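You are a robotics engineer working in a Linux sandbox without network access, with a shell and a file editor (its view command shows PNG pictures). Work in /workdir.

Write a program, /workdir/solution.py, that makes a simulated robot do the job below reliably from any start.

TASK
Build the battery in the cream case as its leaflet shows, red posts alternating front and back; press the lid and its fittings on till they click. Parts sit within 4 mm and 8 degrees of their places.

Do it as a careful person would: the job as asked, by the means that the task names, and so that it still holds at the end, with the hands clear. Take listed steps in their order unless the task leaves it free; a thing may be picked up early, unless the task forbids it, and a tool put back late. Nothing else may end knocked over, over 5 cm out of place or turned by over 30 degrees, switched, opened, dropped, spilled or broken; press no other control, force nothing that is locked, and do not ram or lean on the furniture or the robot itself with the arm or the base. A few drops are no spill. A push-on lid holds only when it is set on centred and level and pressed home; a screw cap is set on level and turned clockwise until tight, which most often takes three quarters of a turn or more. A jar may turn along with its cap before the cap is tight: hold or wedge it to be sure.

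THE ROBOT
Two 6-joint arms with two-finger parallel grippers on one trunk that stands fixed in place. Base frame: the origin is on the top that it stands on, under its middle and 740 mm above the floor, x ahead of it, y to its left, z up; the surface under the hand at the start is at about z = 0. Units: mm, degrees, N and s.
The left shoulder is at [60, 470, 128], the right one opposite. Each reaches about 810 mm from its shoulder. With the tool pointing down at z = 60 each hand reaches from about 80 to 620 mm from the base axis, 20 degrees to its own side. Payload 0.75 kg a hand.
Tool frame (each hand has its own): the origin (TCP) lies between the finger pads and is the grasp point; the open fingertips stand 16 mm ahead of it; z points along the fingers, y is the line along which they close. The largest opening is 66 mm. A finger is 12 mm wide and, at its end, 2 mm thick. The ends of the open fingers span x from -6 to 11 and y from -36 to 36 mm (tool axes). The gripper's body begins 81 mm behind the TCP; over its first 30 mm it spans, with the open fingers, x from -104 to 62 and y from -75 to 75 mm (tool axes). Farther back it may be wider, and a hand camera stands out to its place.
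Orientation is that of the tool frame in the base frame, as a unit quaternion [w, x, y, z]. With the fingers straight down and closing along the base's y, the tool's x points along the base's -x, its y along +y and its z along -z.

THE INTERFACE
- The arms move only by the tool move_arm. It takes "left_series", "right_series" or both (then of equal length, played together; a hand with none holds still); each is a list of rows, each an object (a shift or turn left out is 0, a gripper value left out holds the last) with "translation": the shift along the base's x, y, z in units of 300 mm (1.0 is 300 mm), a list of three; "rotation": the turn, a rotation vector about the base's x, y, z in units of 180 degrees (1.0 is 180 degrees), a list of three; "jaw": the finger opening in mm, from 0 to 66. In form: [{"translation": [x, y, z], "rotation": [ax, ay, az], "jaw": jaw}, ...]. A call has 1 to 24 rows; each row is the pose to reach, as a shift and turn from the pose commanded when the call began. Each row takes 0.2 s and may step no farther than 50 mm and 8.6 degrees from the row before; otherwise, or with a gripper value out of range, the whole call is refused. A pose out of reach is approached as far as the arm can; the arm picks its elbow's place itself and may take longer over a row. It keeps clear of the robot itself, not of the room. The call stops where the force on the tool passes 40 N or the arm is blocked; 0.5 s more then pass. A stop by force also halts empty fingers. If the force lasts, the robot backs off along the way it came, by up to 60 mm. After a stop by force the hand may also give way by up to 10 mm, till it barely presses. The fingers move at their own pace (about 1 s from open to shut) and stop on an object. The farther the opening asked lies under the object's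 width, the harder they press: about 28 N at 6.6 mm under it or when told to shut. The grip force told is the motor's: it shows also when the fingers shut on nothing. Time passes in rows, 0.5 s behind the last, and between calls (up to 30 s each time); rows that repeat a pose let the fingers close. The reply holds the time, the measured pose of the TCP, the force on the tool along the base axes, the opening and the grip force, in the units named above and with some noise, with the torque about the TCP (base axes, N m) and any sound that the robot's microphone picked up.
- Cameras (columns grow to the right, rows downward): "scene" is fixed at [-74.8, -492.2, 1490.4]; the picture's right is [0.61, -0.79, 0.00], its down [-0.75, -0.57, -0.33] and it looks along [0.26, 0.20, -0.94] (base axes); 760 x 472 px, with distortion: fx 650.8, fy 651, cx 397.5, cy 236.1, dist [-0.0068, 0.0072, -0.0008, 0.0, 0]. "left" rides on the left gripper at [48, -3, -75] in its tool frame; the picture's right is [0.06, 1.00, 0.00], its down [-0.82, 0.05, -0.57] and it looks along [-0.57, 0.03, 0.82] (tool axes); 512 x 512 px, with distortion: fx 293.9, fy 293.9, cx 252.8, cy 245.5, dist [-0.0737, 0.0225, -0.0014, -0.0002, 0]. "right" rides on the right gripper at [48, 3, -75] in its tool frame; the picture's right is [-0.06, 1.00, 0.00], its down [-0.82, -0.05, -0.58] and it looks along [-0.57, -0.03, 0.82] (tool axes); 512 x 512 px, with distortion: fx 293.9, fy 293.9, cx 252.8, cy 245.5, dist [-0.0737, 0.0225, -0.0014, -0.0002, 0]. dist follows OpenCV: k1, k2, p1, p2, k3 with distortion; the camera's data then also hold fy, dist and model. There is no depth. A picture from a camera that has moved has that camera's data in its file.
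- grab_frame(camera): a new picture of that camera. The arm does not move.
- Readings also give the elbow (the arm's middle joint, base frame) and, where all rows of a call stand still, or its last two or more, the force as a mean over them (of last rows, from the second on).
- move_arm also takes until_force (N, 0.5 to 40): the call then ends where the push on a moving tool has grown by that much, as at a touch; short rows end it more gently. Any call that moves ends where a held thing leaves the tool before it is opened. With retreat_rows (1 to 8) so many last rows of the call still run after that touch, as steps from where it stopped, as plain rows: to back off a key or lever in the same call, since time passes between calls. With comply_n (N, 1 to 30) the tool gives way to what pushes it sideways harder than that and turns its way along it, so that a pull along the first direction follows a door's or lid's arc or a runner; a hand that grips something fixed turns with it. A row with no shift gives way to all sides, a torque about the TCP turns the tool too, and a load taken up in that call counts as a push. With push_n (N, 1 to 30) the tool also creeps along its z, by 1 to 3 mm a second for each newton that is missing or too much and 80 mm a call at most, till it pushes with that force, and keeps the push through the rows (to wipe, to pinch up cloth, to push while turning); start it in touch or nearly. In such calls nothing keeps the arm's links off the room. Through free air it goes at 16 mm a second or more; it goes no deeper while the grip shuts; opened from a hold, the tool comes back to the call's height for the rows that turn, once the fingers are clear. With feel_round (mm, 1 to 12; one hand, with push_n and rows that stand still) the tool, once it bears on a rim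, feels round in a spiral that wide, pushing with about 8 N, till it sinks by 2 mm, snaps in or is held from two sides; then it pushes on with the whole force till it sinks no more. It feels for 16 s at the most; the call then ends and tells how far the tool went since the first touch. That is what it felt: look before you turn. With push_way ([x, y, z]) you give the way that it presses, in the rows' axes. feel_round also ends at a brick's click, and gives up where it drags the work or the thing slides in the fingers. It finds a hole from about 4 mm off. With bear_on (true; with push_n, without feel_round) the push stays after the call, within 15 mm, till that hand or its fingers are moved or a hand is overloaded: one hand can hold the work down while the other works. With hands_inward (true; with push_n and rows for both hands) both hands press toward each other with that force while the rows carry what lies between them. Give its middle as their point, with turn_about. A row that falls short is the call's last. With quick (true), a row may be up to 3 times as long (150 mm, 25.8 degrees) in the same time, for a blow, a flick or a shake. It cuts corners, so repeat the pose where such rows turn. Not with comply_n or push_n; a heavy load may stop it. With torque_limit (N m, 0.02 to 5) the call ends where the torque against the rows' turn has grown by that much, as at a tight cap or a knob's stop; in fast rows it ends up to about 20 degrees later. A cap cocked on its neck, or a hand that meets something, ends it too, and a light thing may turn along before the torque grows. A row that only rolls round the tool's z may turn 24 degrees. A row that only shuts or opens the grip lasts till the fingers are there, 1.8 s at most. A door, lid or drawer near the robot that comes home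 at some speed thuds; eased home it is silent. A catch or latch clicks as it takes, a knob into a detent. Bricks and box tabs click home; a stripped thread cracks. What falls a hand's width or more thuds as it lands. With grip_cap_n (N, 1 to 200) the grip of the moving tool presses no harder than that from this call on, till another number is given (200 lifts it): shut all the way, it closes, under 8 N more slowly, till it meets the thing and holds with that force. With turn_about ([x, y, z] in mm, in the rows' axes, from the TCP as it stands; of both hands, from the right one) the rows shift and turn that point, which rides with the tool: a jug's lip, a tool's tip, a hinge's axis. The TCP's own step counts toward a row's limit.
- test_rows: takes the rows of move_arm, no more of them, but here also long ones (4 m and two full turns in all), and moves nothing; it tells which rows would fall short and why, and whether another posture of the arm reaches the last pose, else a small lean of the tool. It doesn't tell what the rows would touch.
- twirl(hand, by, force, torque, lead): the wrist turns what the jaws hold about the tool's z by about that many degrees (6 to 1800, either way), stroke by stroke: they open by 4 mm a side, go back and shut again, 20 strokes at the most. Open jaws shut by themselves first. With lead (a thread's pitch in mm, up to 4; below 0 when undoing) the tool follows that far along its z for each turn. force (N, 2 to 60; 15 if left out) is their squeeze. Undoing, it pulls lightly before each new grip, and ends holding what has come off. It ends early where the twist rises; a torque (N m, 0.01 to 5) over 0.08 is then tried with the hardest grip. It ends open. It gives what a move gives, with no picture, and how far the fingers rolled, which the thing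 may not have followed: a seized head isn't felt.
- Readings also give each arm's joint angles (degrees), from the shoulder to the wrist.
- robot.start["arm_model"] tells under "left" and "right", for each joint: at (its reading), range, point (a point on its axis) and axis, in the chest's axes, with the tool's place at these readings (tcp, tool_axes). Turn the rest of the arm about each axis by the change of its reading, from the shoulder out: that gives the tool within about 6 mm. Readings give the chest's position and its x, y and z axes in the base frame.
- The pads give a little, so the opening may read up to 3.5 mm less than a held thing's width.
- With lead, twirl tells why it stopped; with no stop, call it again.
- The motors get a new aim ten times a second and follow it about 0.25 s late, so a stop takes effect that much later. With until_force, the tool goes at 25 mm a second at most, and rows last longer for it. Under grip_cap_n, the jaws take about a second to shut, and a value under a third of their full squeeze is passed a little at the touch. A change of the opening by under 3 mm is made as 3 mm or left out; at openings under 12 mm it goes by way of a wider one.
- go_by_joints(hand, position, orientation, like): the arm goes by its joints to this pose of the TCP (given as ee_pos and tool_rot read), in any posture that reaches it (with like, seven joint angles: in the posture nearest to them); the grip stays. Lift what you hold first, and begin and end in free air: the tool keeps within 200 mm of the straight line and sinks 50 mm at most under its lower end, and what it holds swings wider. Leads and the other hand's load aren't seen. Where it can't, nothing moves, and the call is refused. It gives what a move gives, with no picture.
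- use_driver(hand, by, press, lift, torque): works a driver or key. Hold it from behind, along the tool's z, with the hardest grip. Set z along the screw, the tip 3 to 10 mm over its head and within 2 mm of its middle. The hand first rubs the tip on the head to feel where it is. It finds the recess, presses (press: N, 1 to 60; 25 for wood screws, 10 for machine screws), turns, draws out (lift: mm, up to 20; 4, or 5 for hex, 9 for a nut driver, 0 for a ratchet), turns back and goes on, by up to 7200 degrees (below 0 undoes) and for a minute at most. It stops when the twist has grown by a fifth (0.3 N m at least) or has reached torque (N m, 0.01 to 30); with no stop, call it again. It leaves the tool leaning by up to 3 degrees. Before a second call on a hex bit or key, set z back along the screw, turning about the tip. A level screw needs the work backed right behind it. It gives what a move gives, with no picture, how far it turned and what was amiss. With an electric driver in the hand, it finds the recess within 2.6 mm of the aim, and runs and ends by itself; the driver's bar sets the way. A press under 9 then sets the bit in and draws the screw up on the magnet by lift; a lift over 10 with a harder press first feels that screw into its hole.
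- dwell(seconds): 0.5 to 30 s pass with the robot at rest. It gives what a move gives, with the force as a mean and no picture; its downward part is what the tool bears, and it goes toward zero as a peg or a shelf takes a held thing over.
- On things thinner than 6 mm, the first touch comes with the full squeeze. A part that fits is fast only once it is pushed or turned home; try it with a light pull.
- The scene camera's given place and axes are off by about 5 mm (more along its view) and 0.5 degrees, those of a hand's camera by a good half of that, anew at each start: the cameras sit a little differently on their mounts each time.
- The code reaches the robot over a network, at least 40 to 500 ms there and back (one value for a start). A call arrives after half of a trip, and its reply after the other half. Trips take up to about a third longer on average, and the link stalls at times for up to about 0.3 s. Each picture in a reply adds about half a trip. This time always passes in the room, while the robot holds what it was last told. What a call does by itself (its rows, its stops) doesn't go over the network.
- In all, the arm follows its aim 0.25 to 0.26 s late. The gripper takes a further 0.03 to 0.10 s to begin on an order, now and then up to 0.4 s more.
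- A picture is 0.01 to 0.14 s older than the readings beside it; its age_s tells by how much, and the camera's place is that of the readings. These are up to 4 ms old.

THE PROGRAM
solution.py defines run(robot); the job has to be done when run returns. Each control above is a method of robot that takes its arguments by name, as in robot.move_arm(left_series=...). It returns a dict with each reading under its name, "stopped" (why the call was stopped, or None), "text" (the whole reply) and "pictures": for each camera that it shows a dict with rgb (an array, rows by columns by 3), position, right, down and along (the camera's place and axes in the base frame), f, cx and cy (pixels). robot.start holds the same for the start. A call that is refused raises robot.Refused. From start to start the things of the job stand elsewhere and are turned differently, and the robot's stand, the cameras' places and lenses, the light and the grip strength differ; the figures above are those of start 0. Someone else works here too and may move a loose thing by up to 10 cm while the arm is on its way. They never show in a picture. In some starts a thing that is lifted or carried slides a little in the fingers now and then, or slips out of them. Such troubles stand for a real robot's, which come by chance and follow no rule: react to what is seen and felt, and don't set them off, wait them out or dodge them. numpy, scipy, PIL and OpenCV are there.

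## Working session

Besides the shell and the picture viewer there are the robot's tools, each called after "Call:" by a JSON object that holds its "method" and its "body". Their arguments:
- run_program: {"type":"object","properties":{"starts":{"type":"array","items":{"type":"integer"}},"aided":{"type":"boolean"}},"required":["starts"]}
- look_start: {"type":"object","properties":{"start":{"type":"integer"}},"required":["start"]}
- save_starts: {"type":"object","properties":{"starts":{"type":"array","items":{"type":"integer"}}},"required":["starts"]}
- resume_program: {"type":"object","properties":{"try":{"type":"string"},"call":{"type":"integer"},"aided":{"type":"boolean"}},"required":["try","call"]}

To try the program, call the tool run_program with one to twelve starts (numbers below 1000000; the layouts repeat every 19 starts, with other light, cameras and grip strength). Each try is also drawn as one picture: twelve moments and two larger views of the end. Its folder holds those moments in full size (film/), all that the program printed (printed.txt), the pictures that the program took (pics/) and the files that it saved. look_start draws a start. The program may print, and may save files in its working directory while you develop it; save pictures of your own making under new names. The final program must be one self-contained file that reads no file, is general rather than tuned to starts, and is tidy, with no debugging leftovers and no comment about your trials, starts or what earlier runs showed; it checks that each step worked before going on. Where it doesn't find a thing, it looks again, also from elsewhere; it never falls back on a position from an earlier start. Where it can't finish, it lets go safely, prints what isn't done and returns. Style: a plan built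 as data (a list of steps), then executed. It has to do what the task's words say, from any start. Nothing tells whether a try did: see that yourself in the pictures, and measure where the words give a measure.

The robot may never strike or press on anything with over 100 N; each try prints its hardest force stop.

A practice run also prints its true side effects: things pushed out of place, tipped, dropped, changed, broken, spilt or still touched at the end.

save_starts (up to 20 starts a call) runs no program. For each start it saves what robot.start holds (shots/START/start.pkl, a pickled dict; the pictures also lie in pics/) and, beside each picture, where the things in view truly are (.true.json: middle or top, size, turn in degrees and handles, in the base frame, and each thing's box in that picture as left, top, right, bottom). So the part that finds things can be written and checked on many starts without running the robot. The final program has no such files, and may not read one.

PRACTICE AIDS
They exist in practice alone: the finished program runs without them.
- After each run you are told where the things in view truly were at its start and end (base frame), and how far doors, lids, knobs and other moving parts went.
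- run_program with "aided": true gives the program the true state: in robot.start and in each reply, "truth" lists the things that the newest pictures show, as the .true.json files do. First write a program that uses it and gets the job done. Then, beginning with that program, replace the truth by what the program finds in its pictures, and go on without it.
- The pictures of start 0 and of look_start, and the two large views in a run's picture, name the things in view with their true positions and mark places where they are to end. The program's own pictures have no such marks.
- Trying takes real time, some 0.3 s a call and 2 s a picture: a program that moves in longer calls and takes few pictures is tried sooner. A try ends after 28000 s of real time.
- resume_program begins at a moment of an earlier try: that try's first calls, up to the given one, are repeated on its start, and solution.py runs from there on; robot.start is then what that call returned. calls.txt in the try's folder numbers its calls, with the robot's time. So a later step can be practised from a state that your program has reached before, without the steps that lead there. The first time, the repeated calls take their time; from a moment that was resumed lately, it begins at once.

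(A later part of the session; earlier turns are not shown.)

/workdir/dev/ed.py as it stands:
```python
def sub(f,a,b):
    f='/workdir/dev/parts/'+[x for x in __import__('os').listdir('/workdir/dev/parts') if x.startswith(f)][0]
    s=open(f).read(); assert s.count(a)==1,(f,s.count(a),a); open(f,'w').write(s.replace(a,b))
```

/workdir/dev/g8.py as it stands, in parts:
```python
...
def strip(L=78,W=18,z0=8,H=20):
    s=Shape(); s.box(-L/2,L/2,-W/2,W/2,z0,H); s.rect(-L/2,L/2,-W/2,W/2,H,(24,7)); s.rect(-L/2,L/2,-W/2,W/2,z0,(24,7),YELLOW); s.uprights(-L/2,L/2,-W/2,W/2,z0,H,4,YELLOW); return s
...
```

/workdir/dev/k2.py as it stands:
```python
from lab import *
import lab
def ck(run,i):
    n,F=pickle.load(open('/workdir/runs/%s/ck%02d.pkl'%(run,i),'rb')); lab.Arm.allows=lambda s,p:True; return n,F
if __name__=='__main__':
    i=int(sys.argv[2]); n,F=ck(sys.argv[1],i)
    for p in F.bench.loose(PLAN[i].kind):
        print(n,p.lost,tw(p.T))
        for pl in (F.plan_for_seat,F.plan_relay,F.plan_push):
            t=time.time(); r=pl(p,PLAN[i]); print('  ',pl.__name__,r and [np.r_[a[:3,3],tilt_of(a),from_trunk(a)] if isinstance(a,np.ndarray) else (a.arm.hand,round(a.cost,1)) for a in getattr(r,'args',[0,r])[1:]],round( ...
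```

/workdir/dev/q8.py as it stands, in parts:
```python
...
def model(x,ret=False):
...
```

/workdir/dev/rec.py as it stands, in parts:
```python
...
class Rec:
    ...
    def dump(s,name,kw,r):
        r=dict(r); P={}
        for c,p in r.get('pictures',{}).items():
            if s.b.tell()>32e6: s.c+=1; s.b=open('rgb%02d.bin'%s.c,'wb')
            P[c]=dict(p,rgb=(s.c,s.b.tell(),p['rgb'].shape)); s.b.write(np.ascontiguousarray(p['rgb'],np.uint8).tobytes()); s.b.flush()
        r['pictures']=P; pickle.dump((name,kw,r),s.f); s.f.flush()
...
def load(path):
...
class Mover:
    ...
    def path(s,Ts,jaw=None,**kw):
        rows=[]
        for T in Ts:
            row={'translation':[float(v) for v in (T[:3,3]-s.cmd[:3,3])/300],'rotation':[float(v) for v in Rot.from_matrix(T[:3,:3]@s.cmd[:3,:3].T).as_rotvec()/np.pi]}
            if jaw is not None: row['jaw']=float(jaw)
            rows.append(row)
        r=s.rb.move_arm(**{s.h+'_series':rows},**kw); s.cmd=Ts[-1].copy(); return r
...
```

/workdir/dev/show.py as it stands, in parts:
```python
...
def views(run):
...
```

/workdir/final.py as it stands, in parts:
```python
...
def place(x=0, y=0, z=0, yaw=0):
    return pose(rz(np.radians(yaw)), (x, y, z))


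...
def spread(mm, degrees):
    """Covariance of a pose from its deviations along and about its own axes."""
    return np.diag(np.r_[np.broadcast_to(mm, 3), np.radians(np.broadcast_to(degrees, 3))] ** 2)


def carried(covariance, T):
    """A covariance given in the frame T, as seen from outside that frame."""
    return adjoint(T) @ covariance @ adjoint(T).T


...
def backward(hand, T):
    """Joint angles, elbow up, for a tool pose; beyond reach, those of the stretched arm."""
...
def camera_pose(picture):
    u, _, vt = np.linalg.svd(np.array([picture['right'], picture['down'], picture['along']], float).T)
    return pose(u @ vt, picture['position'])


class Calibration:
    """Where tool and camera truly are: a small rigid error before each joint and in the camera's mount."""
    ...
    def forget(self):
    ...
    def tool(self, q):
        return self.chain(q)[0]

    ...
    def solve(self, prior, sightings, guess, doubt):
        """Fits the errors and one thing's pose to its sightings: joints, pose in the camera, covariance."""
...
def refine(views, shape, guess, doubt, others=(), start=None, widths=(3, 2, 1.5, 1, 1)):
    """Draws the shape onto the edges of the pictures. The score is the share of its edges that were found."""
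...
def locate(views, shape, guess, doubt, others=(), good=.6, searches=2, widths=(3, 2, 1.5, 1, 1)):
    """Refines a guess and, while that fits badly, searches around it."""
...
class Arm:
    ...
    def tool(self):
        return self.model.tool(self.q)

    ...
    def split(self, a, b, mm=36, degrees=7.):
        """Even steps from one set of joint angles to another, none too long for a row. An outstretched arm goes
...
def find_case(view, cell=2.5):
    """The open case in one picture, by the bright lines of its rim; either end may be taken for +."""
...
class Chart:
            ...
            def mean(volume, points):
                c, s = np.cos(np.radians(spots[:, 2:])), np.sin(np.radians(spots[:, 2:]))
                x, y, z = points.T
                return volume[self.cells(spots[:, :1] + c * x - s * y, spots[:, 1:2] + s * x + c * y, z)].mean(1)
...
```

View /tmp/a.png

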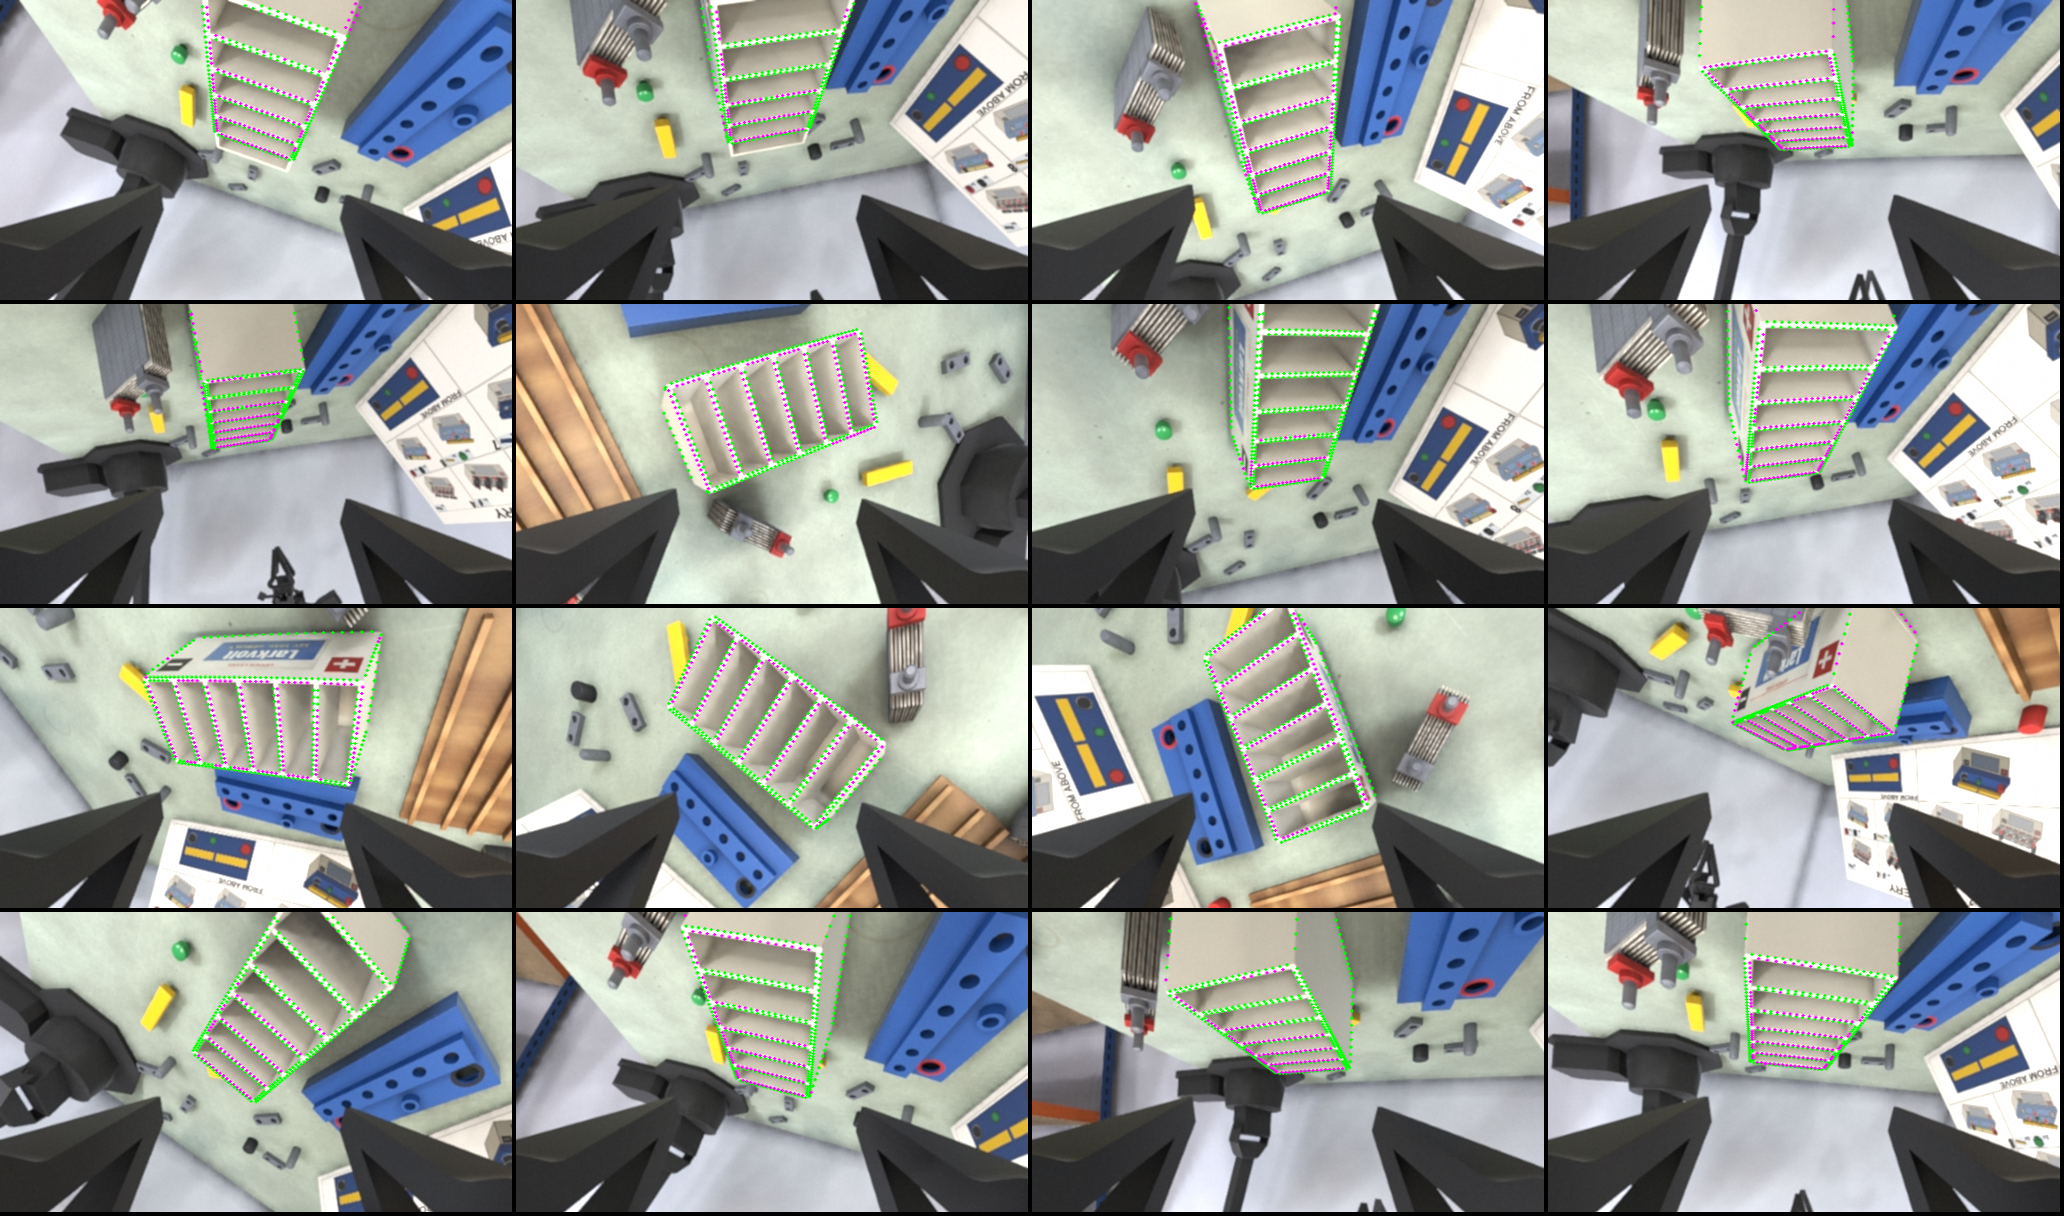

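```bash
cd /workdir/dev; cat > blur.py <<'E'
import glob,re,os,cv2,numpy as np
def blur(f):
    im=cv2.imread(f).astype(np.float32).mean(2)
    out=[]
    # finger edges: strongest dark/bright steps along columns
    for u in list(range(20,130,3))+list(range(385,500,3)):
        p=im[150:330,u-1:u+2].mean(1) if 0 else im[150:330,u]; d=np.abs(np.diff(p)); i=d.argmax()
        if 6<i<len(d)-7:
            h=abs(p[i-5]-p[i+6])
            if h>60: out.append(h/d[i]/2.5066)
    return np.median(out) if out else np.nan
seen={}
for r in sorted(glob.glob('/workdir/runs/*')):
    s=int(r.split('start')[1])
    if not os.path.exists(r+'/pics/000_left.png') or not os.path.exists(r+'/notes.txt'): continue
    L=[l.split() for l in open(r+'/notes.txt') if 'sighting' in l]
    if len(L)<12: continue
    sc=[float(l[3]) for l in L]
    seen[s]=(os.path.basename(r),blur(r+'/pics/000_right.png'),blur(r+'/pics/000_left.png'),np.median(sc[:12]),np.median(sc[12:]),len(sc),open(r+'/printed.txt').read()[-30:].strip())
for key in (1,2):
    print('by',key)
    for v in sorted(seen.values(),key=lambda v:-v[key])[:12]: print(v[0],*['%.2f'%x for x in v[1:5]],*v[5:])
print(len(seen), np.percentile([v[k] for v in seen.values() for k in (1,2)],[0,10,25,50,75,90,100]))
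print('lowest left'); 
for v in sorted(seen.values(),key=lambda v:v[4])[:10]: print(v[0],*['%.2f'%x for x in v[1:5]],*v[5:])
print('lowest right'); 
for v in sorted(seen.values(),key=lambda v:v[3])[:10]: print(v[0],*['%.2f'%x for x in v[1:5]],*v[5:])
E
python3 blur.py
```

```text
by 1
053_start140 1.19 0.62 0.88 0.86 22 The battery is built.
042_start70 1.19 0.62 0.85 0.81 23 The battery is built.
053_start146 0.89 0.73 0.89 0.81 22 The battery is built.
053_start139 0.87 0.54 0.90 0.89 23 The battery is built.
053_start141 0.84 0.49 0.89 0.88 22 The battery is built.
053_start142 0.81 0.99 0.89 0.62 22 he - end, red cap, black cap.
042_start74 0.80 0.86 0.89 0.72 21 The battery is built.
042_start59 0.79 0.72 0.90 0.87 22 The battery is built.
053_start150 0.78 0.79 0.88 0.76 21 The battery is built.
042_start73 0.78 0.63 0.89 0.85 23 The battery is built.
053_start144 0.75 0.77 0.90 0.82 22 The battery is built.
042_start75 0.72 0.88 0.90 0.81 22 The battery is built.
by 2
042_start91 0.57 1.18 0.89 0.66 27 The battery is built.
042_start87 0.69 1.07 0.89 0.74 21 
053_start142 0.81 0.99 0.89 0.62 22 he - end, red cap, black cap.
042_start82 0.60 0.93 0.88 0.84 21 The battery is built.
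042_start75 0.72 0.88 0.90 0.81 22 The battery is built.
042_start74 0.80 0.86 0.89 0.72 21 The battery is built.
042_start65 0.71 0.86 0.89 0.81 21 The battery is built.
053_start143 0.62 0.82 0.90 0.83 23 The battery is built.
053_start150 0.78 0.79 0.88 0.76 21 The battery is built.
053_start144 0.75 0.77 0.90 0.82 22 The battery is built.
053_start146 0.89 0.73 0.89 0.81 22 The battery is built.
042_start59 0.79 0.72 0.90 0.87 22 The battery is built.
20 [0.4925963  0.56525916 0.62196045 0.76223874 0.85916774 0.99881236
 1.19319153]
lowest left
053_start142 0.81 0.99 0.89 0.62 22 he - end, red cap, black cap.
042_start91 0.57 1.18 0.89 0.66 27 The battery is built.
042_start74 0.80 0.86 0.89 0.72 21 The battery is built.
042_start87 0.69 1.07 0.89 0.74 21 
053_start150 0.78 0.79 0.88 0.76 21 The battery is built.
042_start65 0.71 0.86 0.89 0.81 21 The battery is built.
042_start70 1.19 0.62 0.85 0.81 23 The battery is built.
042_start75 0.72 0.88 0.90 0.81 22 The battery is built.
053_start146 0.89 0.73 0.89 0.81 22 The battery is built.
053_start144 0.75 0.77 0.90 0.82 22 The battery is built.
lowest right
042_start70 1.19 0.62 0.85 0.81 23 The battery is built.
053_start150 0.78 0.79 0.88 0.76 21 The battery is built.
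042_start82 0.60 0.93 0.88 0.84 21 The battery is built.
053_start140 1.19 0.62 0.88 0.86 22 The battery is built.
042_start73 0.78 0.63 0.89 0.85 23 The battery is built.
042_start74 0.80 0.86 0.89 0.72 21 The battery is built.
053_start141 0.84 0.49 0.89 0.88 22 The battery is built.
053_start142 0.81 0.99 0.89 0.62 22 he - end, red cap, black cap.
042_start65 0.71 0.86 0.89 0.81 21 The battery is built.
042_start87 0.69 1.07 0.89 0.74 21 
```

```bash
cd /workdir/dev; grep -n "widths" parts/*; grep -n "find_case\|sight_case" parts/*; ls ../runs/*/rgb00.bin | wc -l; ls ../runs/*/rgb00.bin | cut -d/ -f3 | cut -d_ -f1 | uniq -c | tr '\n' ' '; cat o2.py | head -50; cat rec.py
```

```text
parts/p2_vision.py:216:def refine(views, shape, guess, doubt, others=(), start=None, widths=(3, 2, 1.5, 1, 1)):
parts/p2_vision.py:219:    for width in widths:
parts/p2_vision.py:270:def locate(views, shape, guess, doubt, others=(), good=.6, searches=2, widths=(3, 2, 1.5, 1, 1)):
parts/p2_vision.py:272:    best = refine(views, shape, guess, doubt, others, widths=widths)
parts/p6_bench.py:159:                     widths=(6, 4, 3, 2, 1.5, 1, 1)[2 * (mm < 4):])
parts/p6_bench.py:179:        fits = [refine([view], part.shape, T, spread(1.5, .01), self.neighbours(T, views, part), widths=(2, 1.5, 1)) for view in views]
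parts/p6_bench.py:205:        last = refine(views[-1:], part.shape, fit.T, spread(.7, .1), self.neighbours(fit.T, views, part), widths=(1.5, 1))
parts/p7_hands.py:204:        known = refine([view], shape, guess, spread(.03, .03), others, widths=(1,))
parts/p8_scout.py:88:            fit = refine([view], case.shape, fit.T, carried(spread(20, 10), place(z=92)), widths=(1, 1))
parts/p6a_find.py:22:def find_case(view, cell=2.5):
parts/p6a_find.py:49:def sight_case(view, guess):
parts/p6a_find.py:55:        fit = max(fit, find_case(view), key=lambda fit: fit.evidence)
parts/p8_scout.py:51:            fit = find_case(view)
parts/p8_scout.py:85:            fit = sight_case(view, case.T)
98
     12 042      10 043      10 044      10 045      10 046      10 047      10 048       6 049       1 050      10 051       1 052       8 053 from show import *
from k2 import ck
from k4 import why
def records(run):
    R=[]
    with open('/workdir/runs/'+run+'/views.pkl','rb') as f:
        while True:
            try: R.append(pickle.load(f))
            except Exception: return R
def state(run,i,call):
    n,F=ck(run,i); kind=PLAN[i].kind
    R=records(run); R=([r for r in R if r[0]>call]+R[-1:])[0]
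    for p,(k,T,l,o,h) in zip(F.bench.parts,R[-1]):
        assert p.kind==k
        if T is not None and p.on is None:
            p.T=T; p.lost=False
            if o: p.on=F.bench.lid; p.seat=inv(F.bench.lid.T)@T
    return F,F.bench.loose(kind),PLAN[i]
CASES=[('043_start62',17,1050),('043_start64',15,983),('043_start66',16,979),('043_start67',17,1124),('043_start76',15,1053),('043_start77',16,1405),('043_start77',17,1506)]
if __name__=='__main__':
  for c in CASES:
    F,P,step=state(*c)
    for p in P:
        print(c,p.kind,p.middle.round(),'tilt',tilt_of(p.T).round(),p.T[2,:3].round(1),'case frame',apply(inv(F.bench.case.T),p.middle).round(),[(q.kind,(q.middle-p.middle).round()) for q in F.bench.loose() if q is not p and np.linalg.norm(q.middle-p.middle)<90])
        for pl in (F.plan_for_seat,F.plan_relay,F.plan_turning,F.plan_push):
            t=time.time(); r=pl(p,step); print('  ',pl.__name__,bool(r),round(time.time()-t,1),end='')
        print('  takings',len(F.takings(p)),len(F.takings(p,KINDS[p.kind].falls[0])),len(F.takings(p,p.T)))
import pickle,time,numpy as np
from kin import *
class Abort(Exception): pass
class Rec:
    now=None; calls=2200; wall=4500
    def __init__(s,robot,verbose=True):
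        s.r=robot; s.start=robot.start; s.Refused=robot.Refused; s.f=open('log.pkl','wb'); s.n=0; s.last=robot.start; s.v=verbose
        s.k=0; s.t0=time.time(); s.c=0; s.b=open('rgb00.bin','wb'); s.dump('start',{},robot.start); Rec.now=s
    def dump(s,name,kw,r):
        r=dict(r); P={}
        for c,p in r.get('pictures',{}).items():
            if s.b.tell()>32e6: s.c+=1; s.b=open('rgb%02d.bin'%s.c,'wb')
            P[c]=dict(p,rgb=(s.c,s.b.tell(),p['rgb'].shape)); s.b.write(np.ascontiguousarray(p['rgb'],np.uint8).tobytes()); s.b.flush()
        r['pictures']=P; pickle.dump((name,kw,r),s.f); s.f.flush()
    def __getstate__(s): return {}
    def __setstate__(s,d): pass
    def __getattr__(s,name):
        if name.startswith('__'): raise AttributeError(name)
        def f(**kw):
            s.k+=1
            if s.k>Rec.calls or time.time()-s.t0>Rec.wall: raise Abort('guard')
            r=getattr(s.r,name)(**kw); s.n+=1
            if 'time' in r: s.last=r
            s.dump(name,kw,r)
            return r
        return f
def load(path):
    out=[]
    with open(path,'rb') as f:
        while True:
            try: out.append(pickle.load(f))
            except (EOFError,pickle.UnpicklingError): break
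    import os
    M={}
    for n,k,r in out:
        for p in r.get('pictures',{}).values():
            if len(p['rgb'])==3:
                c,o,sh=p['rgb']; b=os.path.dirname(path)+'/rgb%02d.bin'%c
                if os.path.exists(b):
                    if c not in M: M[c]=np.memmap(b,np.uint8,'r')
                    p['rgb']=np.asarray(M[c][o:o+int(np.prod(sh))]).reshape(sh)
    return out
class Mover:
    def __init__(s,rb,h): s.rb=rb; s.h=h; s.cmd=Tof(rb.start,h)
    def joints(s,T):
        r=s.rb.go_by_joints(hand=s.h,position=[float(v) for v in T[:3,3]],orientation=quat(T[:3,:3])); s.cmd=T.copy(); return r
    def path(s,Ts,jaw=None,**kw):
        rows=[]
        for T in Ts:
            row={'translation':[float(v) for v in (T[:3,3]-s.cmd[:3,3])/300],'rotation':[float(v) for v in Rot.from_matrix(T[:3,:3]@s.cmd[:3,:3].T).as_rotvec()/np.pi]}
            if jaw is not None: row['jaw']=float(jaw)
            rows.append(row)
        r=s.rb.move_arm(**{s.h+'_series':rows},**kw); s.cmd=Ts[-1].copy(); return r
    def line(s,T,step=45,hold=0,**kw):
        A=s.cmd; rv=Rot.from_matrix(T[:3,:3]@A[:3,:3].T).as_rotvec(); d=T[:3,3]-A[:3,3]
        n=max(1,int(np.ceil(max(np.linalg.norm(d)/step,np.degrees(np.linalg.norm(rv))/8.4))))
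        Ts=[pose(Rot.from_rotvec(rv*i/n).as_matrix()@A[:3,:3],A[:3,3]+d*i/n) for i in range(1,n+1)]+[T]*hold
        for i in range(0,len(Ts),24):
            r=s.path(Ts[i:i+24],**kw)
            if r['stopped']: break
        return r
```

```bash
cd /workdir/dev; cat parts/p3*; sed -n 1,22p parts/p6a*
```

```text
# ---------------------------------------------------------------- moving an arm

LIGHT = np.array([1, 0, 0, 1, 1, 1], bool)  # the joints that bear little weight
SHAKE = np.radians([.6, -.6, .5, -.5, .4, -.4, .3, -.3, .2, -.2, 0])


class Trouble(Exception):
    """A step did not go as meant."""


class Arm:
    """One arm, moved between true poses. Its aim leads the joints by their sag and their friction."""

    def __init__(self, robot, hand):
        self.robot, self.hand = robot, hand
        self.model = Calibration(hand, robot.start)
        self.trim, self.shaken = np.zeros(6), np.zeros(6, bool)
        self.load, self.squeeze = 0., 200
        self.wall = -575
        self.clicks = 0
        self.note(robot.start)
        self.aim, self.adrift = self.q, True

    def note(self, reply):
        self.reply = reply
        self.q = backward(self.hand, read_pose(reply, self.hand))
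        self.width = reply[self.hand + '_width']
        self.listen(reply)

    def listen(self, reply):
        """Counts the catches that were heard to take, less those that let go again."""
        heard = str(reply.get('heard'))
        self.clicks += heard.count('snap') + heard.count('click') - heard.count('pop')

    @property
    def tool(self):
        return self.model.tool(self.q)

    def elbow_room(self, q):
        """How far the upper arm's corner, which swings out behind the shoulder, keeps from the wall at the right."""
        return SHOULDER[self.hand][1] + (300 * np.sin(q[1]) - 44) * np.sin(q[0]) - 60 * abs(np.cos(q[0])) - self.wall

    def anchor(self, T):
        """Goes to a pose by the robot's own planner, after which the commanded pose is known."""
        turn = Rotation.from_matrix(T[:3, :3]).as_quat()[[3, 0, 1, 2]]
        self.note(self.robot.go_by_joints(hand=self.hand, position=T[:3, 3].tolist(), orientation=turn.tolist()))
        self.aim, self.adrift = backward(self.hand, T), False

    def levers(self, q, point):
        """How a point that rides with the tool shifts, and how the tool turns, with each joint."""
        tool, frames = self.model.chain(q)
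        axes = np.array([F[:3, k] for F, k in zip(frames, AXES)])
        return np.c_[np.cross(axes, apply(tool, point) - np.array(frames)[:6, :3, 3]), axes].T

    def play(self, q):
        """Middle and half width of the band in which each joint comes to rest beside its aim."""
        fore = abs(np.sin(q[1] + q[2]))
        shoulder = .1 + (.58 + .34 * self.load) * abs(np.sin(q[1] + .2) + fore)
        elbow = .1 + (.36 + .4 * self.load) * fore
        roll, pitch = -self.levers(q, (0, 0, 0))[2, 3:5] / HAND_LENGTH * np.add((.45, .2), .72 * self.load)
        return (np.radians([.05, shoulder, elbow, roll - .03, pitch - .08, 0]) + self.trim,
                np.radians([.14, .12 + .55 * shoulder, .15 + .42 * elbow, .17, .22, .25]))

    def rows(self, aims):
        origin = forward(self.hand, self.aim)
        return [{'translation': ((T[:3, 3] - origin[:3, 3]) / 300).tolist(),
                 'rotation': (Rotation.from_matrix(T[:3, :3] @ origin[:3, :3].T).as_rotvec() / np.pi).tolist()}
                for T in (forward(self.hand, aim) for aim in aims)]

    def send(self, aims, jaw=None, **options):
        """One call. False where it was stopped or fell short; after that the aim is only a guess."""
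        rows = self.rows(aims)
        if jaw is not None:
            rows = [dict(row, jaw=float(np.clip(jaw, 0, 66))) for row in rows]
        self.note(self.robot.move_arm(**{self.hand + '_series': rows}, **options))
        done = not self.reply['stopped'] and 'out of reach' not in self.reply['text']
        self.aim = aims[-1]
        if not done:
            self.aim, self.adrift = self.q - (0 if 'measured one' in self.reply['text'] else self.play(self.q)[0]), True
        return done

    def allows(self, path):
        """Whether the robot would follow these joint angles without meeting itself."""
        picks = np.unique(np.linspace(0, len(path) - 1, 24).round().astype(int))
        try:
            reply = self.robot.test_rows(**{self.hand + '_series': self.rows([path[i] for i in picks])})
        except self.robot.Refused:
            return True
        return 'would fall short' not in reply['text']

    def split(self, a, b, mm=36, degrees=7.):
        """Even steps from one set of joint angles to another, none too long for a row. An outstretched arm goes
        slowly, or its friction would be taken for a push."""
        count = 1
        while True:
            path = [a + (b - a) * i / count for i in range(count + 1)]
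            poses = [forward(self.hand, q) for q in path]
            worst = np.max([np.divide(apart(A, B), (mm, degrees)) for A, B in zip(poses, poses[1:])])
            pace = np.clip((np.degrees(min(a[2], b[2])) - 30 - 14 * self.load) / 4, 2.5 - self.load, 12)
            worst = max(worst, (np.degrees(abs(b - a)) / (12, pace * (2 - self.load), pace, 12, 12, 12)).max() / count)
            if worst <= 1:
                return path[1:]
            count = int(count * worst) + 1

    def straight(self, A, B, step=30):
        distance, angle = apart(A, B)
        count = int(max(distance / step, angle / 6)) + 1
        return [self.model.joints(between(A, B, (i + 1) / count)) for i in range(count)]

    def follow(self, path, jaw=None, free=True):
        """Runs through a list of joint angles. In free air it learns how far the joints now sag."""
        start = last = self.q
        way, aims, self.shaken = np.zeros(6), [self.aim], np.zeros(6, bool)
        for q in path:
            moves = abs(q - last) > np.radians(.15)
            way, last = np.where(moves, np.sign(q - last), way), np.where(moves, q, last)
            sag, band = self.play(q)
            aims += self.split(aims[-1], q - sag + way * band, 48, 8.3)
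        for first in range(1, len(aims), 21):
            if not self.send(aims[first:first + 21], jaw):
                return False
        if free:
            self.learn(way * ((self.q - start) * way > np.radians(.8)))
        return True

    def learn(self, way):
        if self.adrift:
            return
        sag, band = self.play(self.q)
        lag = self.q - self.aim - sag
        self.trim = self.trim + ~LIGHT * np.where(way != 0, .5 * (lag + way * band), lag - lag.clip(-band, band))

    def line(self, T, step=30, free=True):
        return self.follow(self.straight(self.tool, T, step), free=free)

    def nudge(self, turn, free=True, shake=False):
        """Turns some joints a little, their play taken up first; the others are left without strain.
        Those to shake swing about their aim, ever less, and so come to rest right on it."""
        sag, band = self.play(self.q)
        way, pull = np.sign(turn), self.aim + sag - self.q
        pull = np.where(way == 0, pull.clip(-.5 * band, .5 * band), way * np.maximum(pull * way, .9 * band))
        aim = self.q - sag + np.where(shake, 0, pull) + turn
        done = self.send(self.split(self.aim, aim, 10) + [aim + swing * shake for swing in SHAKE if np.any(shake)])
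        if free and not done:
            raise Trouble('the %s hand has met something' % self.hand)
        if free:
            self.learn(way * (np.arange(6) == 2))

    def sink(self, point, mm):
        """Lowers a point that rides with the tool by the shoulder alone."""
        self.nudge(-np.eye(6)[1] * mm / self.levers(self.q, point)[2, 1], free=False)

    def correct(self, T, point, above=0., within=1., span=30., finely=False):
        """One correction toward a pose, judged at a point that rides with the tool and a span around it. With above,
        the point is to stay that much higher, where the shoulder alone can lower it. True where none was needed.
        Elbow and forearm make no small turns well, so the wrist makes up for them."""
        self.trim = self.trim + .7 * self.shaken * (self.q - self.aim - self.play(self.q)[0])
        low = self.q.copy()
        for _ in range(3):
            tool, J = self.model.tool(low), self.levers(low, point)
            miss = np.r_[apply(T, point) - apply(tool, point), untwist(T @ inv(tool))[3:]]
            low[1] += miss[2] / J[2, 1]
        if np.linalg.norm(miss[:3]) > 30 or np.linalg.norm(miss[3:]) > .3:
            raise Trouble('the %s hand is far from where it should be' % self.hand)
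        turn, shake = np.zeros(6), LIGHT & finely & (not self.shaken.any())
        if np.linalg.norm(miss * (1, 1, 0, 0, 0, span)) > within or np.degrees(np.linalg.norm(miss[3:5])) > 1.5 or shake.any():
            used = abs(np.linalg.solve(J, miss)) >= np.radians([0, 0, .8 * np.cos(low[3]) ** 2, .5, 0, 0])
            weights = np.array([1, 1, 1, 10, 10, 100])
            turn[used] = np.linalg.lstsq(weights[:, None] * J[:, used], weights * miss, rcond=None)[0]
            matters = abs(turn) * np.linalg.norm(J.T * (1, 1, 1, 40, 40, span), axis=1) > .4 * within
            shake |= LIGHT & finely & matters
            turn[LIGHT & ~matters & ~shake] = 0
        turn[1] += low[1] - self.q[1] + above / J[2, 1]
        if abs(turn[1] * J[2, 1]) < .8 + min(.25 * above, 2):
            turn[1] = 0
        if turn.any():
            self.shaken = shake if shake.any() else self.shaken & (turn == 0)
            self.nudge(turn, shake=shake)
        return not turn.any()

    def settle(self, T, point=(0, 0, 0), within=1.2, rounds=4):
        return any(self.correct(T, point, 0, within) for _ in range(rounds))

    def press(self, point):
        """Pushes straight down ever harder, each joint by its share so that the tool does not tilt, till
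        something clicks; then eases off."""
        aim, felt, clicks = self.q - self.play(self.q)[0], 0, self.clicks
        for force in (12, 19, 25, 29, 32, 35):
            aim = aim - SOFTNESS * self.levers(self.q, point)[2] / 1000 * np.clip(force - felt, 0, 12)
            tool = self.tool #dev
            done = self.send(self.split(self.aim, aim, 8) + [aim])
            felt = self.reply[self.hand + '_wrist_force'][2]
            note('   press', force, self.reply[self.hand + '_wrist_force'], tw(inv(tool) @ self.tool), self.clicks)
            if self.clicks > clicks or not done:
                break
        self.send(self.split(self.aim, .4 * self.aim + .6 * (self.q - self.play(self.q)[0])))

    def jaws(self, width, force=200):
        self.send([self.aim] * 2, width, **({} if force == self.squeeze else {'grip_cap_n': force}))
        self.squeeze = force
        return self.width

    def look(self, margin=4):
        """A new picture of this arm's camera, with the fingers masked."""
        reply = self.robot.grab_frame(camera=self.hand)
        picture = reply['pictures'][self.hand]
        self.listen(reply)
        self.q = backward(self.hand, camera_pose(picture) @ inv(self.model.mount))
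        view = View(picture, self.tool @ self.model.eye)
        view.mask_fingers(self.model.eye, self.width, margin)
        view.q, view.hand = self.q, self.hand
        return view


# ---------------------------------------------------------------- finding things in pictures

def level_grid(x0, x1, y0, y1, z, cell):
    """Points of a level plane; rows run along y, columns along x."""
    x, y = np.meshgrid(np.arange(x0, x1 - .01, cell), np.arange(y0, y1 - .01, cell))
    return np.stack([x, y, 0 * x + z], -1).astype(np.float32)


def rim_template(yaw, scale, cell):
    half = int(104 / cell)
    x, y, _ = np.moveaxis(level_grid(-half * cell, (half + 1) * cell, -half * cell, (half + 1) * cell, 0, cell) @ rz(np.radians(yaw)), -1, 0) / scale
    across = np.minimum(abs(abs(x)[..., None] - (0, 28, 56, 84)).min(2), abs(abs(y) - 39.5))
    outside = np.maximum(abs(x) - 84, abs(y) - 39.5).clip(0)
    lines = np.exp(-.5 * (np.maximum(across, outside) / 3) ** 2)
    near = outside < 8
    lines = (lines - lines[near].mean()) * near
    return (lines / abs(lines).sum()).astype(np.float32)


def find_case(view, cell=2.5):
```

```bash
cd /workdir/dev; cat > lcal.py <<'E'
"""offline replay of the left arm's calibration with variants"""
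from show import *
import types
def sight_case2(view, guess):
    shape, doubt = KINDS['case'].shape, carried(spread(3, 1.2), place(z=92))
    def best_cell(T):
        return max((refine([view], shape, T @ place(x), doubt, widths=(3, 2, 1.5, 1.5)) for x in (0, -28, 28)), key=lambda fit: fit.evidence)
    fit = best_cell(locate([view], shape, guess, doubt, good=.7, searches=1).T)
    if fit.score < .78:
        fit = max(fit, best_cell(find_case(view).T), key=lambda fit: fit.evidence)
    return fit if fit.T[:3, 0] @ guess[:3, 0] > 0 else Fit(fit.T @ place(yaw=180), fit.covariance, fit.score, fit.count)
def cal(model,vs,guess,sc,w):
    model.forget(); prior=model.errors,model.covariance; S={}; T=guess; agreed=set(); scores={}; mis=[]
    def sight(view):
        nonlocal T,mis
        view.T=model.tool(view.q)@model.eye
        fit=sc(view,T); scores[view]=fit.score
        if fit.score<.6 or fit.count<100: return agreed
        fit=refine([view],KINDS['case'].shape,fit.T,carried(spread(20,10),place(z=92)),widths=w)
        seen=inv(view.T)@fit.T
        S[view]=view.q,seen,.3*fit.covariance+carried(spread(.2,.05),inv(seen))
        T,mis=model.solve(prior,S.values(),guess,spread(.05,.02))
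        return {v for v,m in zip(S,mis) if m<150}
    for v in vs: agreed=sight(v)
    first=len(agreed)
    for v in vs:
        if v not in agreed: agreed=sight(v)
    return first,len(agreed),np.median(list(scores.values())),min(scores.values()),np.mean([m for m in mis if m<150] or [999])
def one(run):
    L=load('/workdir/runs/'+run+'/log.pkl'); V=views(run); model=Calibration('left',L[0][2])
    ns=[n for n in V if V[n].hand=='left']; 
    if '142' in run: ns=[n for n in ns if n<=56]; rest=[]
    else:
        stop=min(n for n in V if V[n].hand=='right' and n>ns[0]); ns=[n for n in ns if n<stop]; ns,rest=ns[:10],ns[10:]
    for n in ns+rest: V[n].q=backward('left',camera_pose(V[n].picture)@inv(model.mount))
    guess=[T for kd,T,*_ in V[ns[0]].parts if kd=='case'][0]
    out=[]; tools=[]
    for sc,w in ((sight_case,(1,1)),(sight_case2,(1,1)),(sight_case2,(1.5,1.5)),(sight_case2,(2,2))):
        r=cal(model,[V[n] for n in ns],guess,sc,w)
        out.append((r,model.errors.copy()))
    return out
if __name__=='__main__':
    runs={}
    for r in sorted(_g.glob('/workdir/runs/*/rgb00.bin')):
        r=r.split('/')[3]
        if 'sighting' in open('/workdir/runs/'+r+'/notes.txt').read(): runs[r.split('start')[1]]=r
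    runs=list(runs.values())[::-1][int(sys.argv[1])::2]; res={}
    for run in runs:
        res[run]=o=one(run)
        print(run,' | '.join('%2d %2d %.2f %.2f %5.1f'%r for r,e in o),flush=True)
        pickle.dump(res,open('/tmp/lcal%s.pkl'%sys.argv[1],'wb'))
E
cp -r parts parts_v53
python3 - <<'E'
from ed import sub
sub('p2',"(clear * (abs(offset - J @ step) < 1)).mean()","(clear * (abs(offset - J @ step) < width)).mean()")
E
sed -i 's/^from show import \*/from show import *\nimport glob as _g/' lcal.py
(timeout 560 python3 lcal.py 0 > /tmp/l0.txt 2>&1 &) ; timeout 560 python3 lcal.py 1 > /tmp/l1.txt 2>&1; cat /tmp/l0.txt /tmp/l1.txt
```

```text
053_start150  9  9 0.76 0.60   6.8 | 10 10 0.85 0.76   3.1 | 10 10 0.85 0.76   4.5 | 10 10 0.85 0.76   5.5
053_start144 10 10 0.83 0.72  17.5 | 10 10 0.88 0.81  17.1 | 10 10 0.88 0.81  19.7 | 10 10 0.88 0.81  20.1
053_start142  2  3 0.55 0.49  47.6 | 10 10 0.72 0.61  19.2 | 10 10 0.72 0.61  14.2 |  8  8 0.72 0.59   9.9
053_start140 10 10 0.87 0.74  14.9 | 10 10 0.88 0.85  16.0 | 10 10 0.88 0.85  19.3 | 10 10 0.88 0.85  17.2
051_start156 10 10 0.88 0.70   9.0 | 10 10 0.89 0.86   9.2 | 10 10 0.89 0.86   8.5 | 10 10 0.89 0.86   5.5
051_start136  9  9 0.77 0.51  15.0 |  9 10 0.87 0.67  18.7 | 10 10 0.87 0.73  28.7 | 10 10 0.87 0.73  24.7
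051_start133 10 10 0.86 0.65  20.3 | 10 10 0.88 0.75  12.5 | 10 10 0.88 0.75  12.3 | 10 10 0.88 0.75  12.1
051_start131 10 10 0.80 0.66   4.4 | 10 10 0.88 0.81   3.8 | 10 10 0.88 0.81   4.9 | 10 10 0.88 0.81   4.8
051_start126  9  9 0.72 0.52  39.0 |  9  9 0.83 0.61  31.4 |  9  9 0.83 0.61  36.9 |  9  9 0.83 0.61  42.0
049_start137 10 10 0.88 0.70   8.4 | 10 10 0.89 0.86   8.4 | 10 10 0.89 0.86   8.0 | 10 10 0.89 0.86   5.6
049_start130  9  9 0.82 0.54   5.6 | 10 10 0.87 0.74   6.9 | 10 10 0.87 0.74  12.3 | 10 10 0.87 0.74  13.1
048_start127 10 10 0.85 0.66  12.4 | 10 10 0.90 0.82  12.3 | 10 10 0.90 0.82  12.9 | 10 10 0.90 0.82  11.3
049_start123  9  9 0.86 0.64   6.3 | 10 10 0.88 0.81  10.0 | 10 10 0.88 0.81  12.0 | 10 10 0.88 0.81  10.0
048_start121 10 10 0.83 0.69  10.4 | 10 10 0.87 0.80  10.8 | 10 10 0.87 0.80  13.5 | 10 10 0.87 0.80  15.9
047_start119 10 10 0.88 0.64  10.5 | 10 10 0.89 0.78   9.9 | 10 10 0.89 0.78  11.9 | 10 10 0.89 0.78  10.0
047_start116 10 10 0.84 0.70   9.4 | 10 10 0.88 0.81   6.0 | 10 10 0.88 0.81   5.7 | 10 10 0.88 0.81   4.3
047_start114  7  7 0.73 0.51   4.1 |  9 10 0.84 0.61  15.1 | 10 10 0.84 0.61  19.0 | 10 10 0.84 0.61  19.7
047_start112  7  7 0.67 0.54   4.5 | 10 10 0.78 0.62   5.6 | 10 10 0.78 0.63   6.8 | 10 10 0.78 0.62   7.1
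047_start109 10 10 0.83 0.62   6.7 | 10 10 0.87 0.77   7.1 | 10 10 0.87 0.77   8.8 | 10 10 0.87 0.77   7.5
045_start118 10 10 0.87 0.68   8.2 | 10 10 0.89 0.85   8.8 | 10 10 0.89 0.85   9.1 | 10 10 0.89 0.85   6.5
045_start108 10 10 0.82 0.66   2.9 | 10 10 0.87 0.80   2.9 | 10 10 0.87 0.80   3.8 | 10 10 0.87 0.80   3.7
045_start105  9 10 0.88 0.75   3.5 | 10 10 0.88 0.86   3.6 | 10 10 0.88 0.86   3.8 | 10 10 0.88 0.86   3.6
045_start103  9  9 0.82 0.58   3.2 |  9  9 0.87 0.73   3.5 | 10 10 0.87 0.73  17.1 | 10 10 0.87 0.73  16.6
045_start101 10 10 0.89 0.70  13.5 | 10 10 0.89 0.83  15.6 | 10 10 0.89 0.81  15.3 | 10 10 0.89 0.81  12.4
044_start9  9  9 0.76 0.53   7.0 | 10 10 0.87 0.69  20.2 |  9  9 0.87 0.71  10.5 |  9  9 0.87 0.71  11.2
044_start5  9  9 0.87 0.52   6.4 | 10 10 0.88 0.74   8.8 | 10 10 0.88 0.74  11.7 | 10 10 0.88 0.74  11.7
044_start2  9  9 0.76 0.58   6.0 | 10 10 0.85 0.71   7.5 | 10 10 0.85 0.71   8.7 | 10 10 0.85 0.71   8.5
044_start12 10 10 0.86 0.67   8.3 | 10 10 0.88 0.83   8.9 | 10 10 0.88 0.83   8.8 | 10 10 0.88 0.83   6.4
044_start1 10 10 0.78 0.66   4.4 | 10 10 0.86 0.72   3.4 | 10 10 0.86 0.72   4.5 | 10 10 0.86 0.72   4.8
043_start78 10 10 0.87 0.72   4.6 | 10 10 0.89 0.86   4.9 | 10 10 0.89 0.86   5.4 | 10 10 0.89 0.86   5.0
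043_start76 10 10 0.88 0.72  22.7 | 10 10 0.89 0.82  21.8 | 10 10 0.89 0.82  20.9 | 10 10 0.89 0.82  19.6
043_start69 10 10 0.87 0.69  12.0 | 10 10 0.88 0.85  10.5 | 10 10 0.88 0.85  10.0 | 10 10 0.88 0.85   8.2
043_start66  9  9 0.88 0.71   6.2 | 10 10 0.90 0.86  12.6 | 10 10 0.90 0.86  15.5 | 10 10 0.90 0.86  15.0
043_start62  9  9 0.78 0.45  10.5 |  9  9 0.85 0.57  10.6 |  9  9 0.85 0.57  10.9 |  9  9 0.85 0.57   9.7
053_start146 10 10 0.81 0.70  10.4 | 10 10 0.88 0.80   9.1 | 10 10 0.88 0.80   9.7 | 10 10 0.88 0.80   9.1
053_start143  9 10 0.84 0.72   2.3 | 10 10 0.87 0.81   3.1 | 10 10 0.87 0.81   3.8 | 10 10 0.87 0.81   3.8
053_start141 10 10 0.88 0.66  11.5 | 10 10 0.89 0.84  13.5 | 10 10 0.89 0.84  11.6 | 10 10 0.89 0.84   8.9
053_start139  9 10 0.89 0.67  10.4 | 10 10 0.89 0.82  12.2 | 10 10 0.89 0.82  12.8 | 10 10 0.89 0.82  10.1
051_start138 10 10 0.88 0.61   9.0 | 10 10 0.89 0.78   8.6 | 10 10 0.89 0.78  10.2 | 10 10 0.89 0.78   9.9
051_start135 10 10 0.81 0.70  11.6 | 10 10 0.88 0.79  13.8 | 10 10 0.88 0.79  13.9 | 10 10 0.88 0.79  12.7
051_start132 10 10 0.72 0.61   5.0 | 10 10 0.85 0.70   5.1 | 10 10 0.85 0.70   6.3 | 10 10 0.85 0.70   6.8
051_start128  8 10 0.84 0.60   7.1 | 10 10 0.88 0.77   7.8 | 10 10 0.88 0.77   9.2 | 10 10 0.88 0.78   9.0
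051_start124  9 10 0.85 0.72   6.6 | 10 10 0.88 0.81   7.0 | 10 10 0.88 0.81   9.5 | 10 10 0.88 0.81  10.6
049_start134 10 10 0.89 0.75   6.3 | 10 10 0.90 0.86   6.5 | 10 10 0.90 0.86   6.8 | 10 10 0.90 0.86   6.4
048_start129  6  6 0.70 0.49   6.1 |  9  9 0.77 0.60   5.3 |  9  9 0.77 0.60   4.7 |  9  9 0.77 0.60   4.5
049_start125 10 10 0.86 0.73   2.3 | 10 10 0.88 0.83   2.3 | 10 10 0.88 0.83   2.6 | 10 10 0.88 0.83   2.2
049_start122 10 10 0.88 0.68   9.1 | 10 10 0.89 0.83  12.7 | 10 10 0.89 0.83  13.0 | 10 10 0.89 0.83  10.6
048_start120  9  9 0.81 0.55   4.1 | 10 10 0.87 0.78   9.0 | 10 10 0.87 0.79  14.0 | 10 10 0.87 0.72  15.3
047_start117 10 10 0.86 0.73   6.5 | 10 10 0.87 0.82   6.6 | 10 10 0.87 0.82   5.8 | 10 10 0.87 0.82   5.1
047_start115 10 10 0.79 0.65   3.1 | 10 10 0.86 0.74   5.6 | 10 10 0.86 0.74   6.8 | 10 10 0.86 0.74   6.4
047_start113  8  9 0.84 0.70   4.1 | 10 10 0.88 0.81   5.4 | 10 10 0.88 0.81   5.5 | 10 10 0.88 0.81   4.3
047_start111 10 10 0.85 0.62  12.0 | 10 10 0.89 0.81  12.6 | 10 10 0.89 0.81  13.7 | 10 10 0.89 0.81  12.7
047_start107 10 10 0.87 0.68   6.0 | 10 10 0.88 0.85   6.2 | 10 10 0.88 0.85   5.6 | 10 10 0.88 0.85   3.8
045_start110  9  9 0.77 0.58   6.5 | 10 10 0.86 0.78   5.3 | 10 10 0.86 0.78   8.1 | 10 10 0.86 0.78   8.9
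045_start106  9  9 0.73 0.56   1.8 | 10 10 0.83 0.68   2.7 | 10 10 0.82 0.68   3.1 | 10 10 0.82 0.69   4.1
045_start104  9  9 0.87 0.66   6.4 | 10 10 0.89 0.82  11.4 | 10 10 0.89 0.82  13.1 | 10 10 0.89 0.82  10.9
045_start102 10 10 0.87 0.72   5.0 | 10 10 0.88 0.84   5.2 | 10 10 0.88 0.84   6.6 | 10 10 0.88 0.84   7.7
045_start100 10 10 0.86 0.60  13.0 | 10 10 0.88 0.76  13.7 | 10 10 0.88 0.76  15.3 | 10 10 0.88 0.76  15.2
044_start8  9  9 0.78 0.53   7.1 |  9  9 0.86 0.69   7.4 |  9  9 0.86 0.69   9.3 |  9  9 0.86 0.69  10.7
044_start3  9 10 0.75 0.61  19.2 | 10 10 0.85 0.71   7.5 | 10 10 0.85 0.71   7.4 | 10 10 0.85 0.71   7.4
044_start14  8  9 0.76 0.53   6.0 | 10 10 0.85 0.66   5.7 | 10 10 0.85 0.66   8.3 | 10 10 0.85 0.67  10.1
044_start10  9 10 0.84 0.72   3.9 | 10 10 0.88 0.81   4.1 | 10 10 0.88 0.81   4.2 | 10 10 0.88 0.81   3.8
044_start0 10 10 0.87 0.66  13.1 | 10 10 0.88 0.78   7.9 | 10 10 0.88 0.78   9.2 | 10 10 0.88 0.78   8.7
043_start77 10 10 0.88 0.72   4.2 | 10 10 0.88 0.81   4.8 | 10 10 0.88 0.81   5.1 | 10 10 0.88 0.81   4.7
043_start71  9 10 0.83 0.61  15.2 | 10 10 0.87 0.79   6.6 | 10 10 0.87 0.79   8.2 | 10 10 0.87 0.79   7.6
043_start67  9 10 0.89 0.76   2.8 | 10 10 0.90 0.88   2.9 | 10 10 0.90 0.88   2.7 | 10 10 0.90 0.88   2.6
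043_start64 10 10 0.81 0.69   7.2 | 10 10 0.87 0.79   7.7 | 10 10 0.87 0.79   7.8 | 10 10 0.87 0.79   7.6
042_start91  6  6 0.62 0.47  10.7 |  7  8 0.72 0.52   9.0 |  7  7 0.72 0.51   5.8 |  7  7 0.72 0.50   6.1
042_start82  9  9 0.80 0.49   2.4 |  9  9 0.86 0.64   2.4 |  9  9 0.86 0.65   2.5 |  9  9 0.86 0.64   2.5
042_start74  9  9 0.72 0.54   5.1 | 10 10 0.83 0.71   3.9 | 10 10 0.83 0.71   4.4 | 10 10 0.83 0.71   5.4
042_start70  9  9 0.83 0.63   3.5 |  9  9 0.89 0.80   4.3 | 10 10 0.89 0.80  17.0 | 10 10 0.89 0.80  14.9
042_start60  9 10 0.87 0.71   6.8 | 10 10 0.89 0.84   6.5 | 10 10 0.89 0.84   6.4 | 10 10 0.89 0.84   4.9
042_start58 10 10 0.89 0.75   3.8 | 10 10 0.89 0.86   3.8 | 10 10 0.89 0.86   3.8 | 10 10 0.89 0.86   3.2
```

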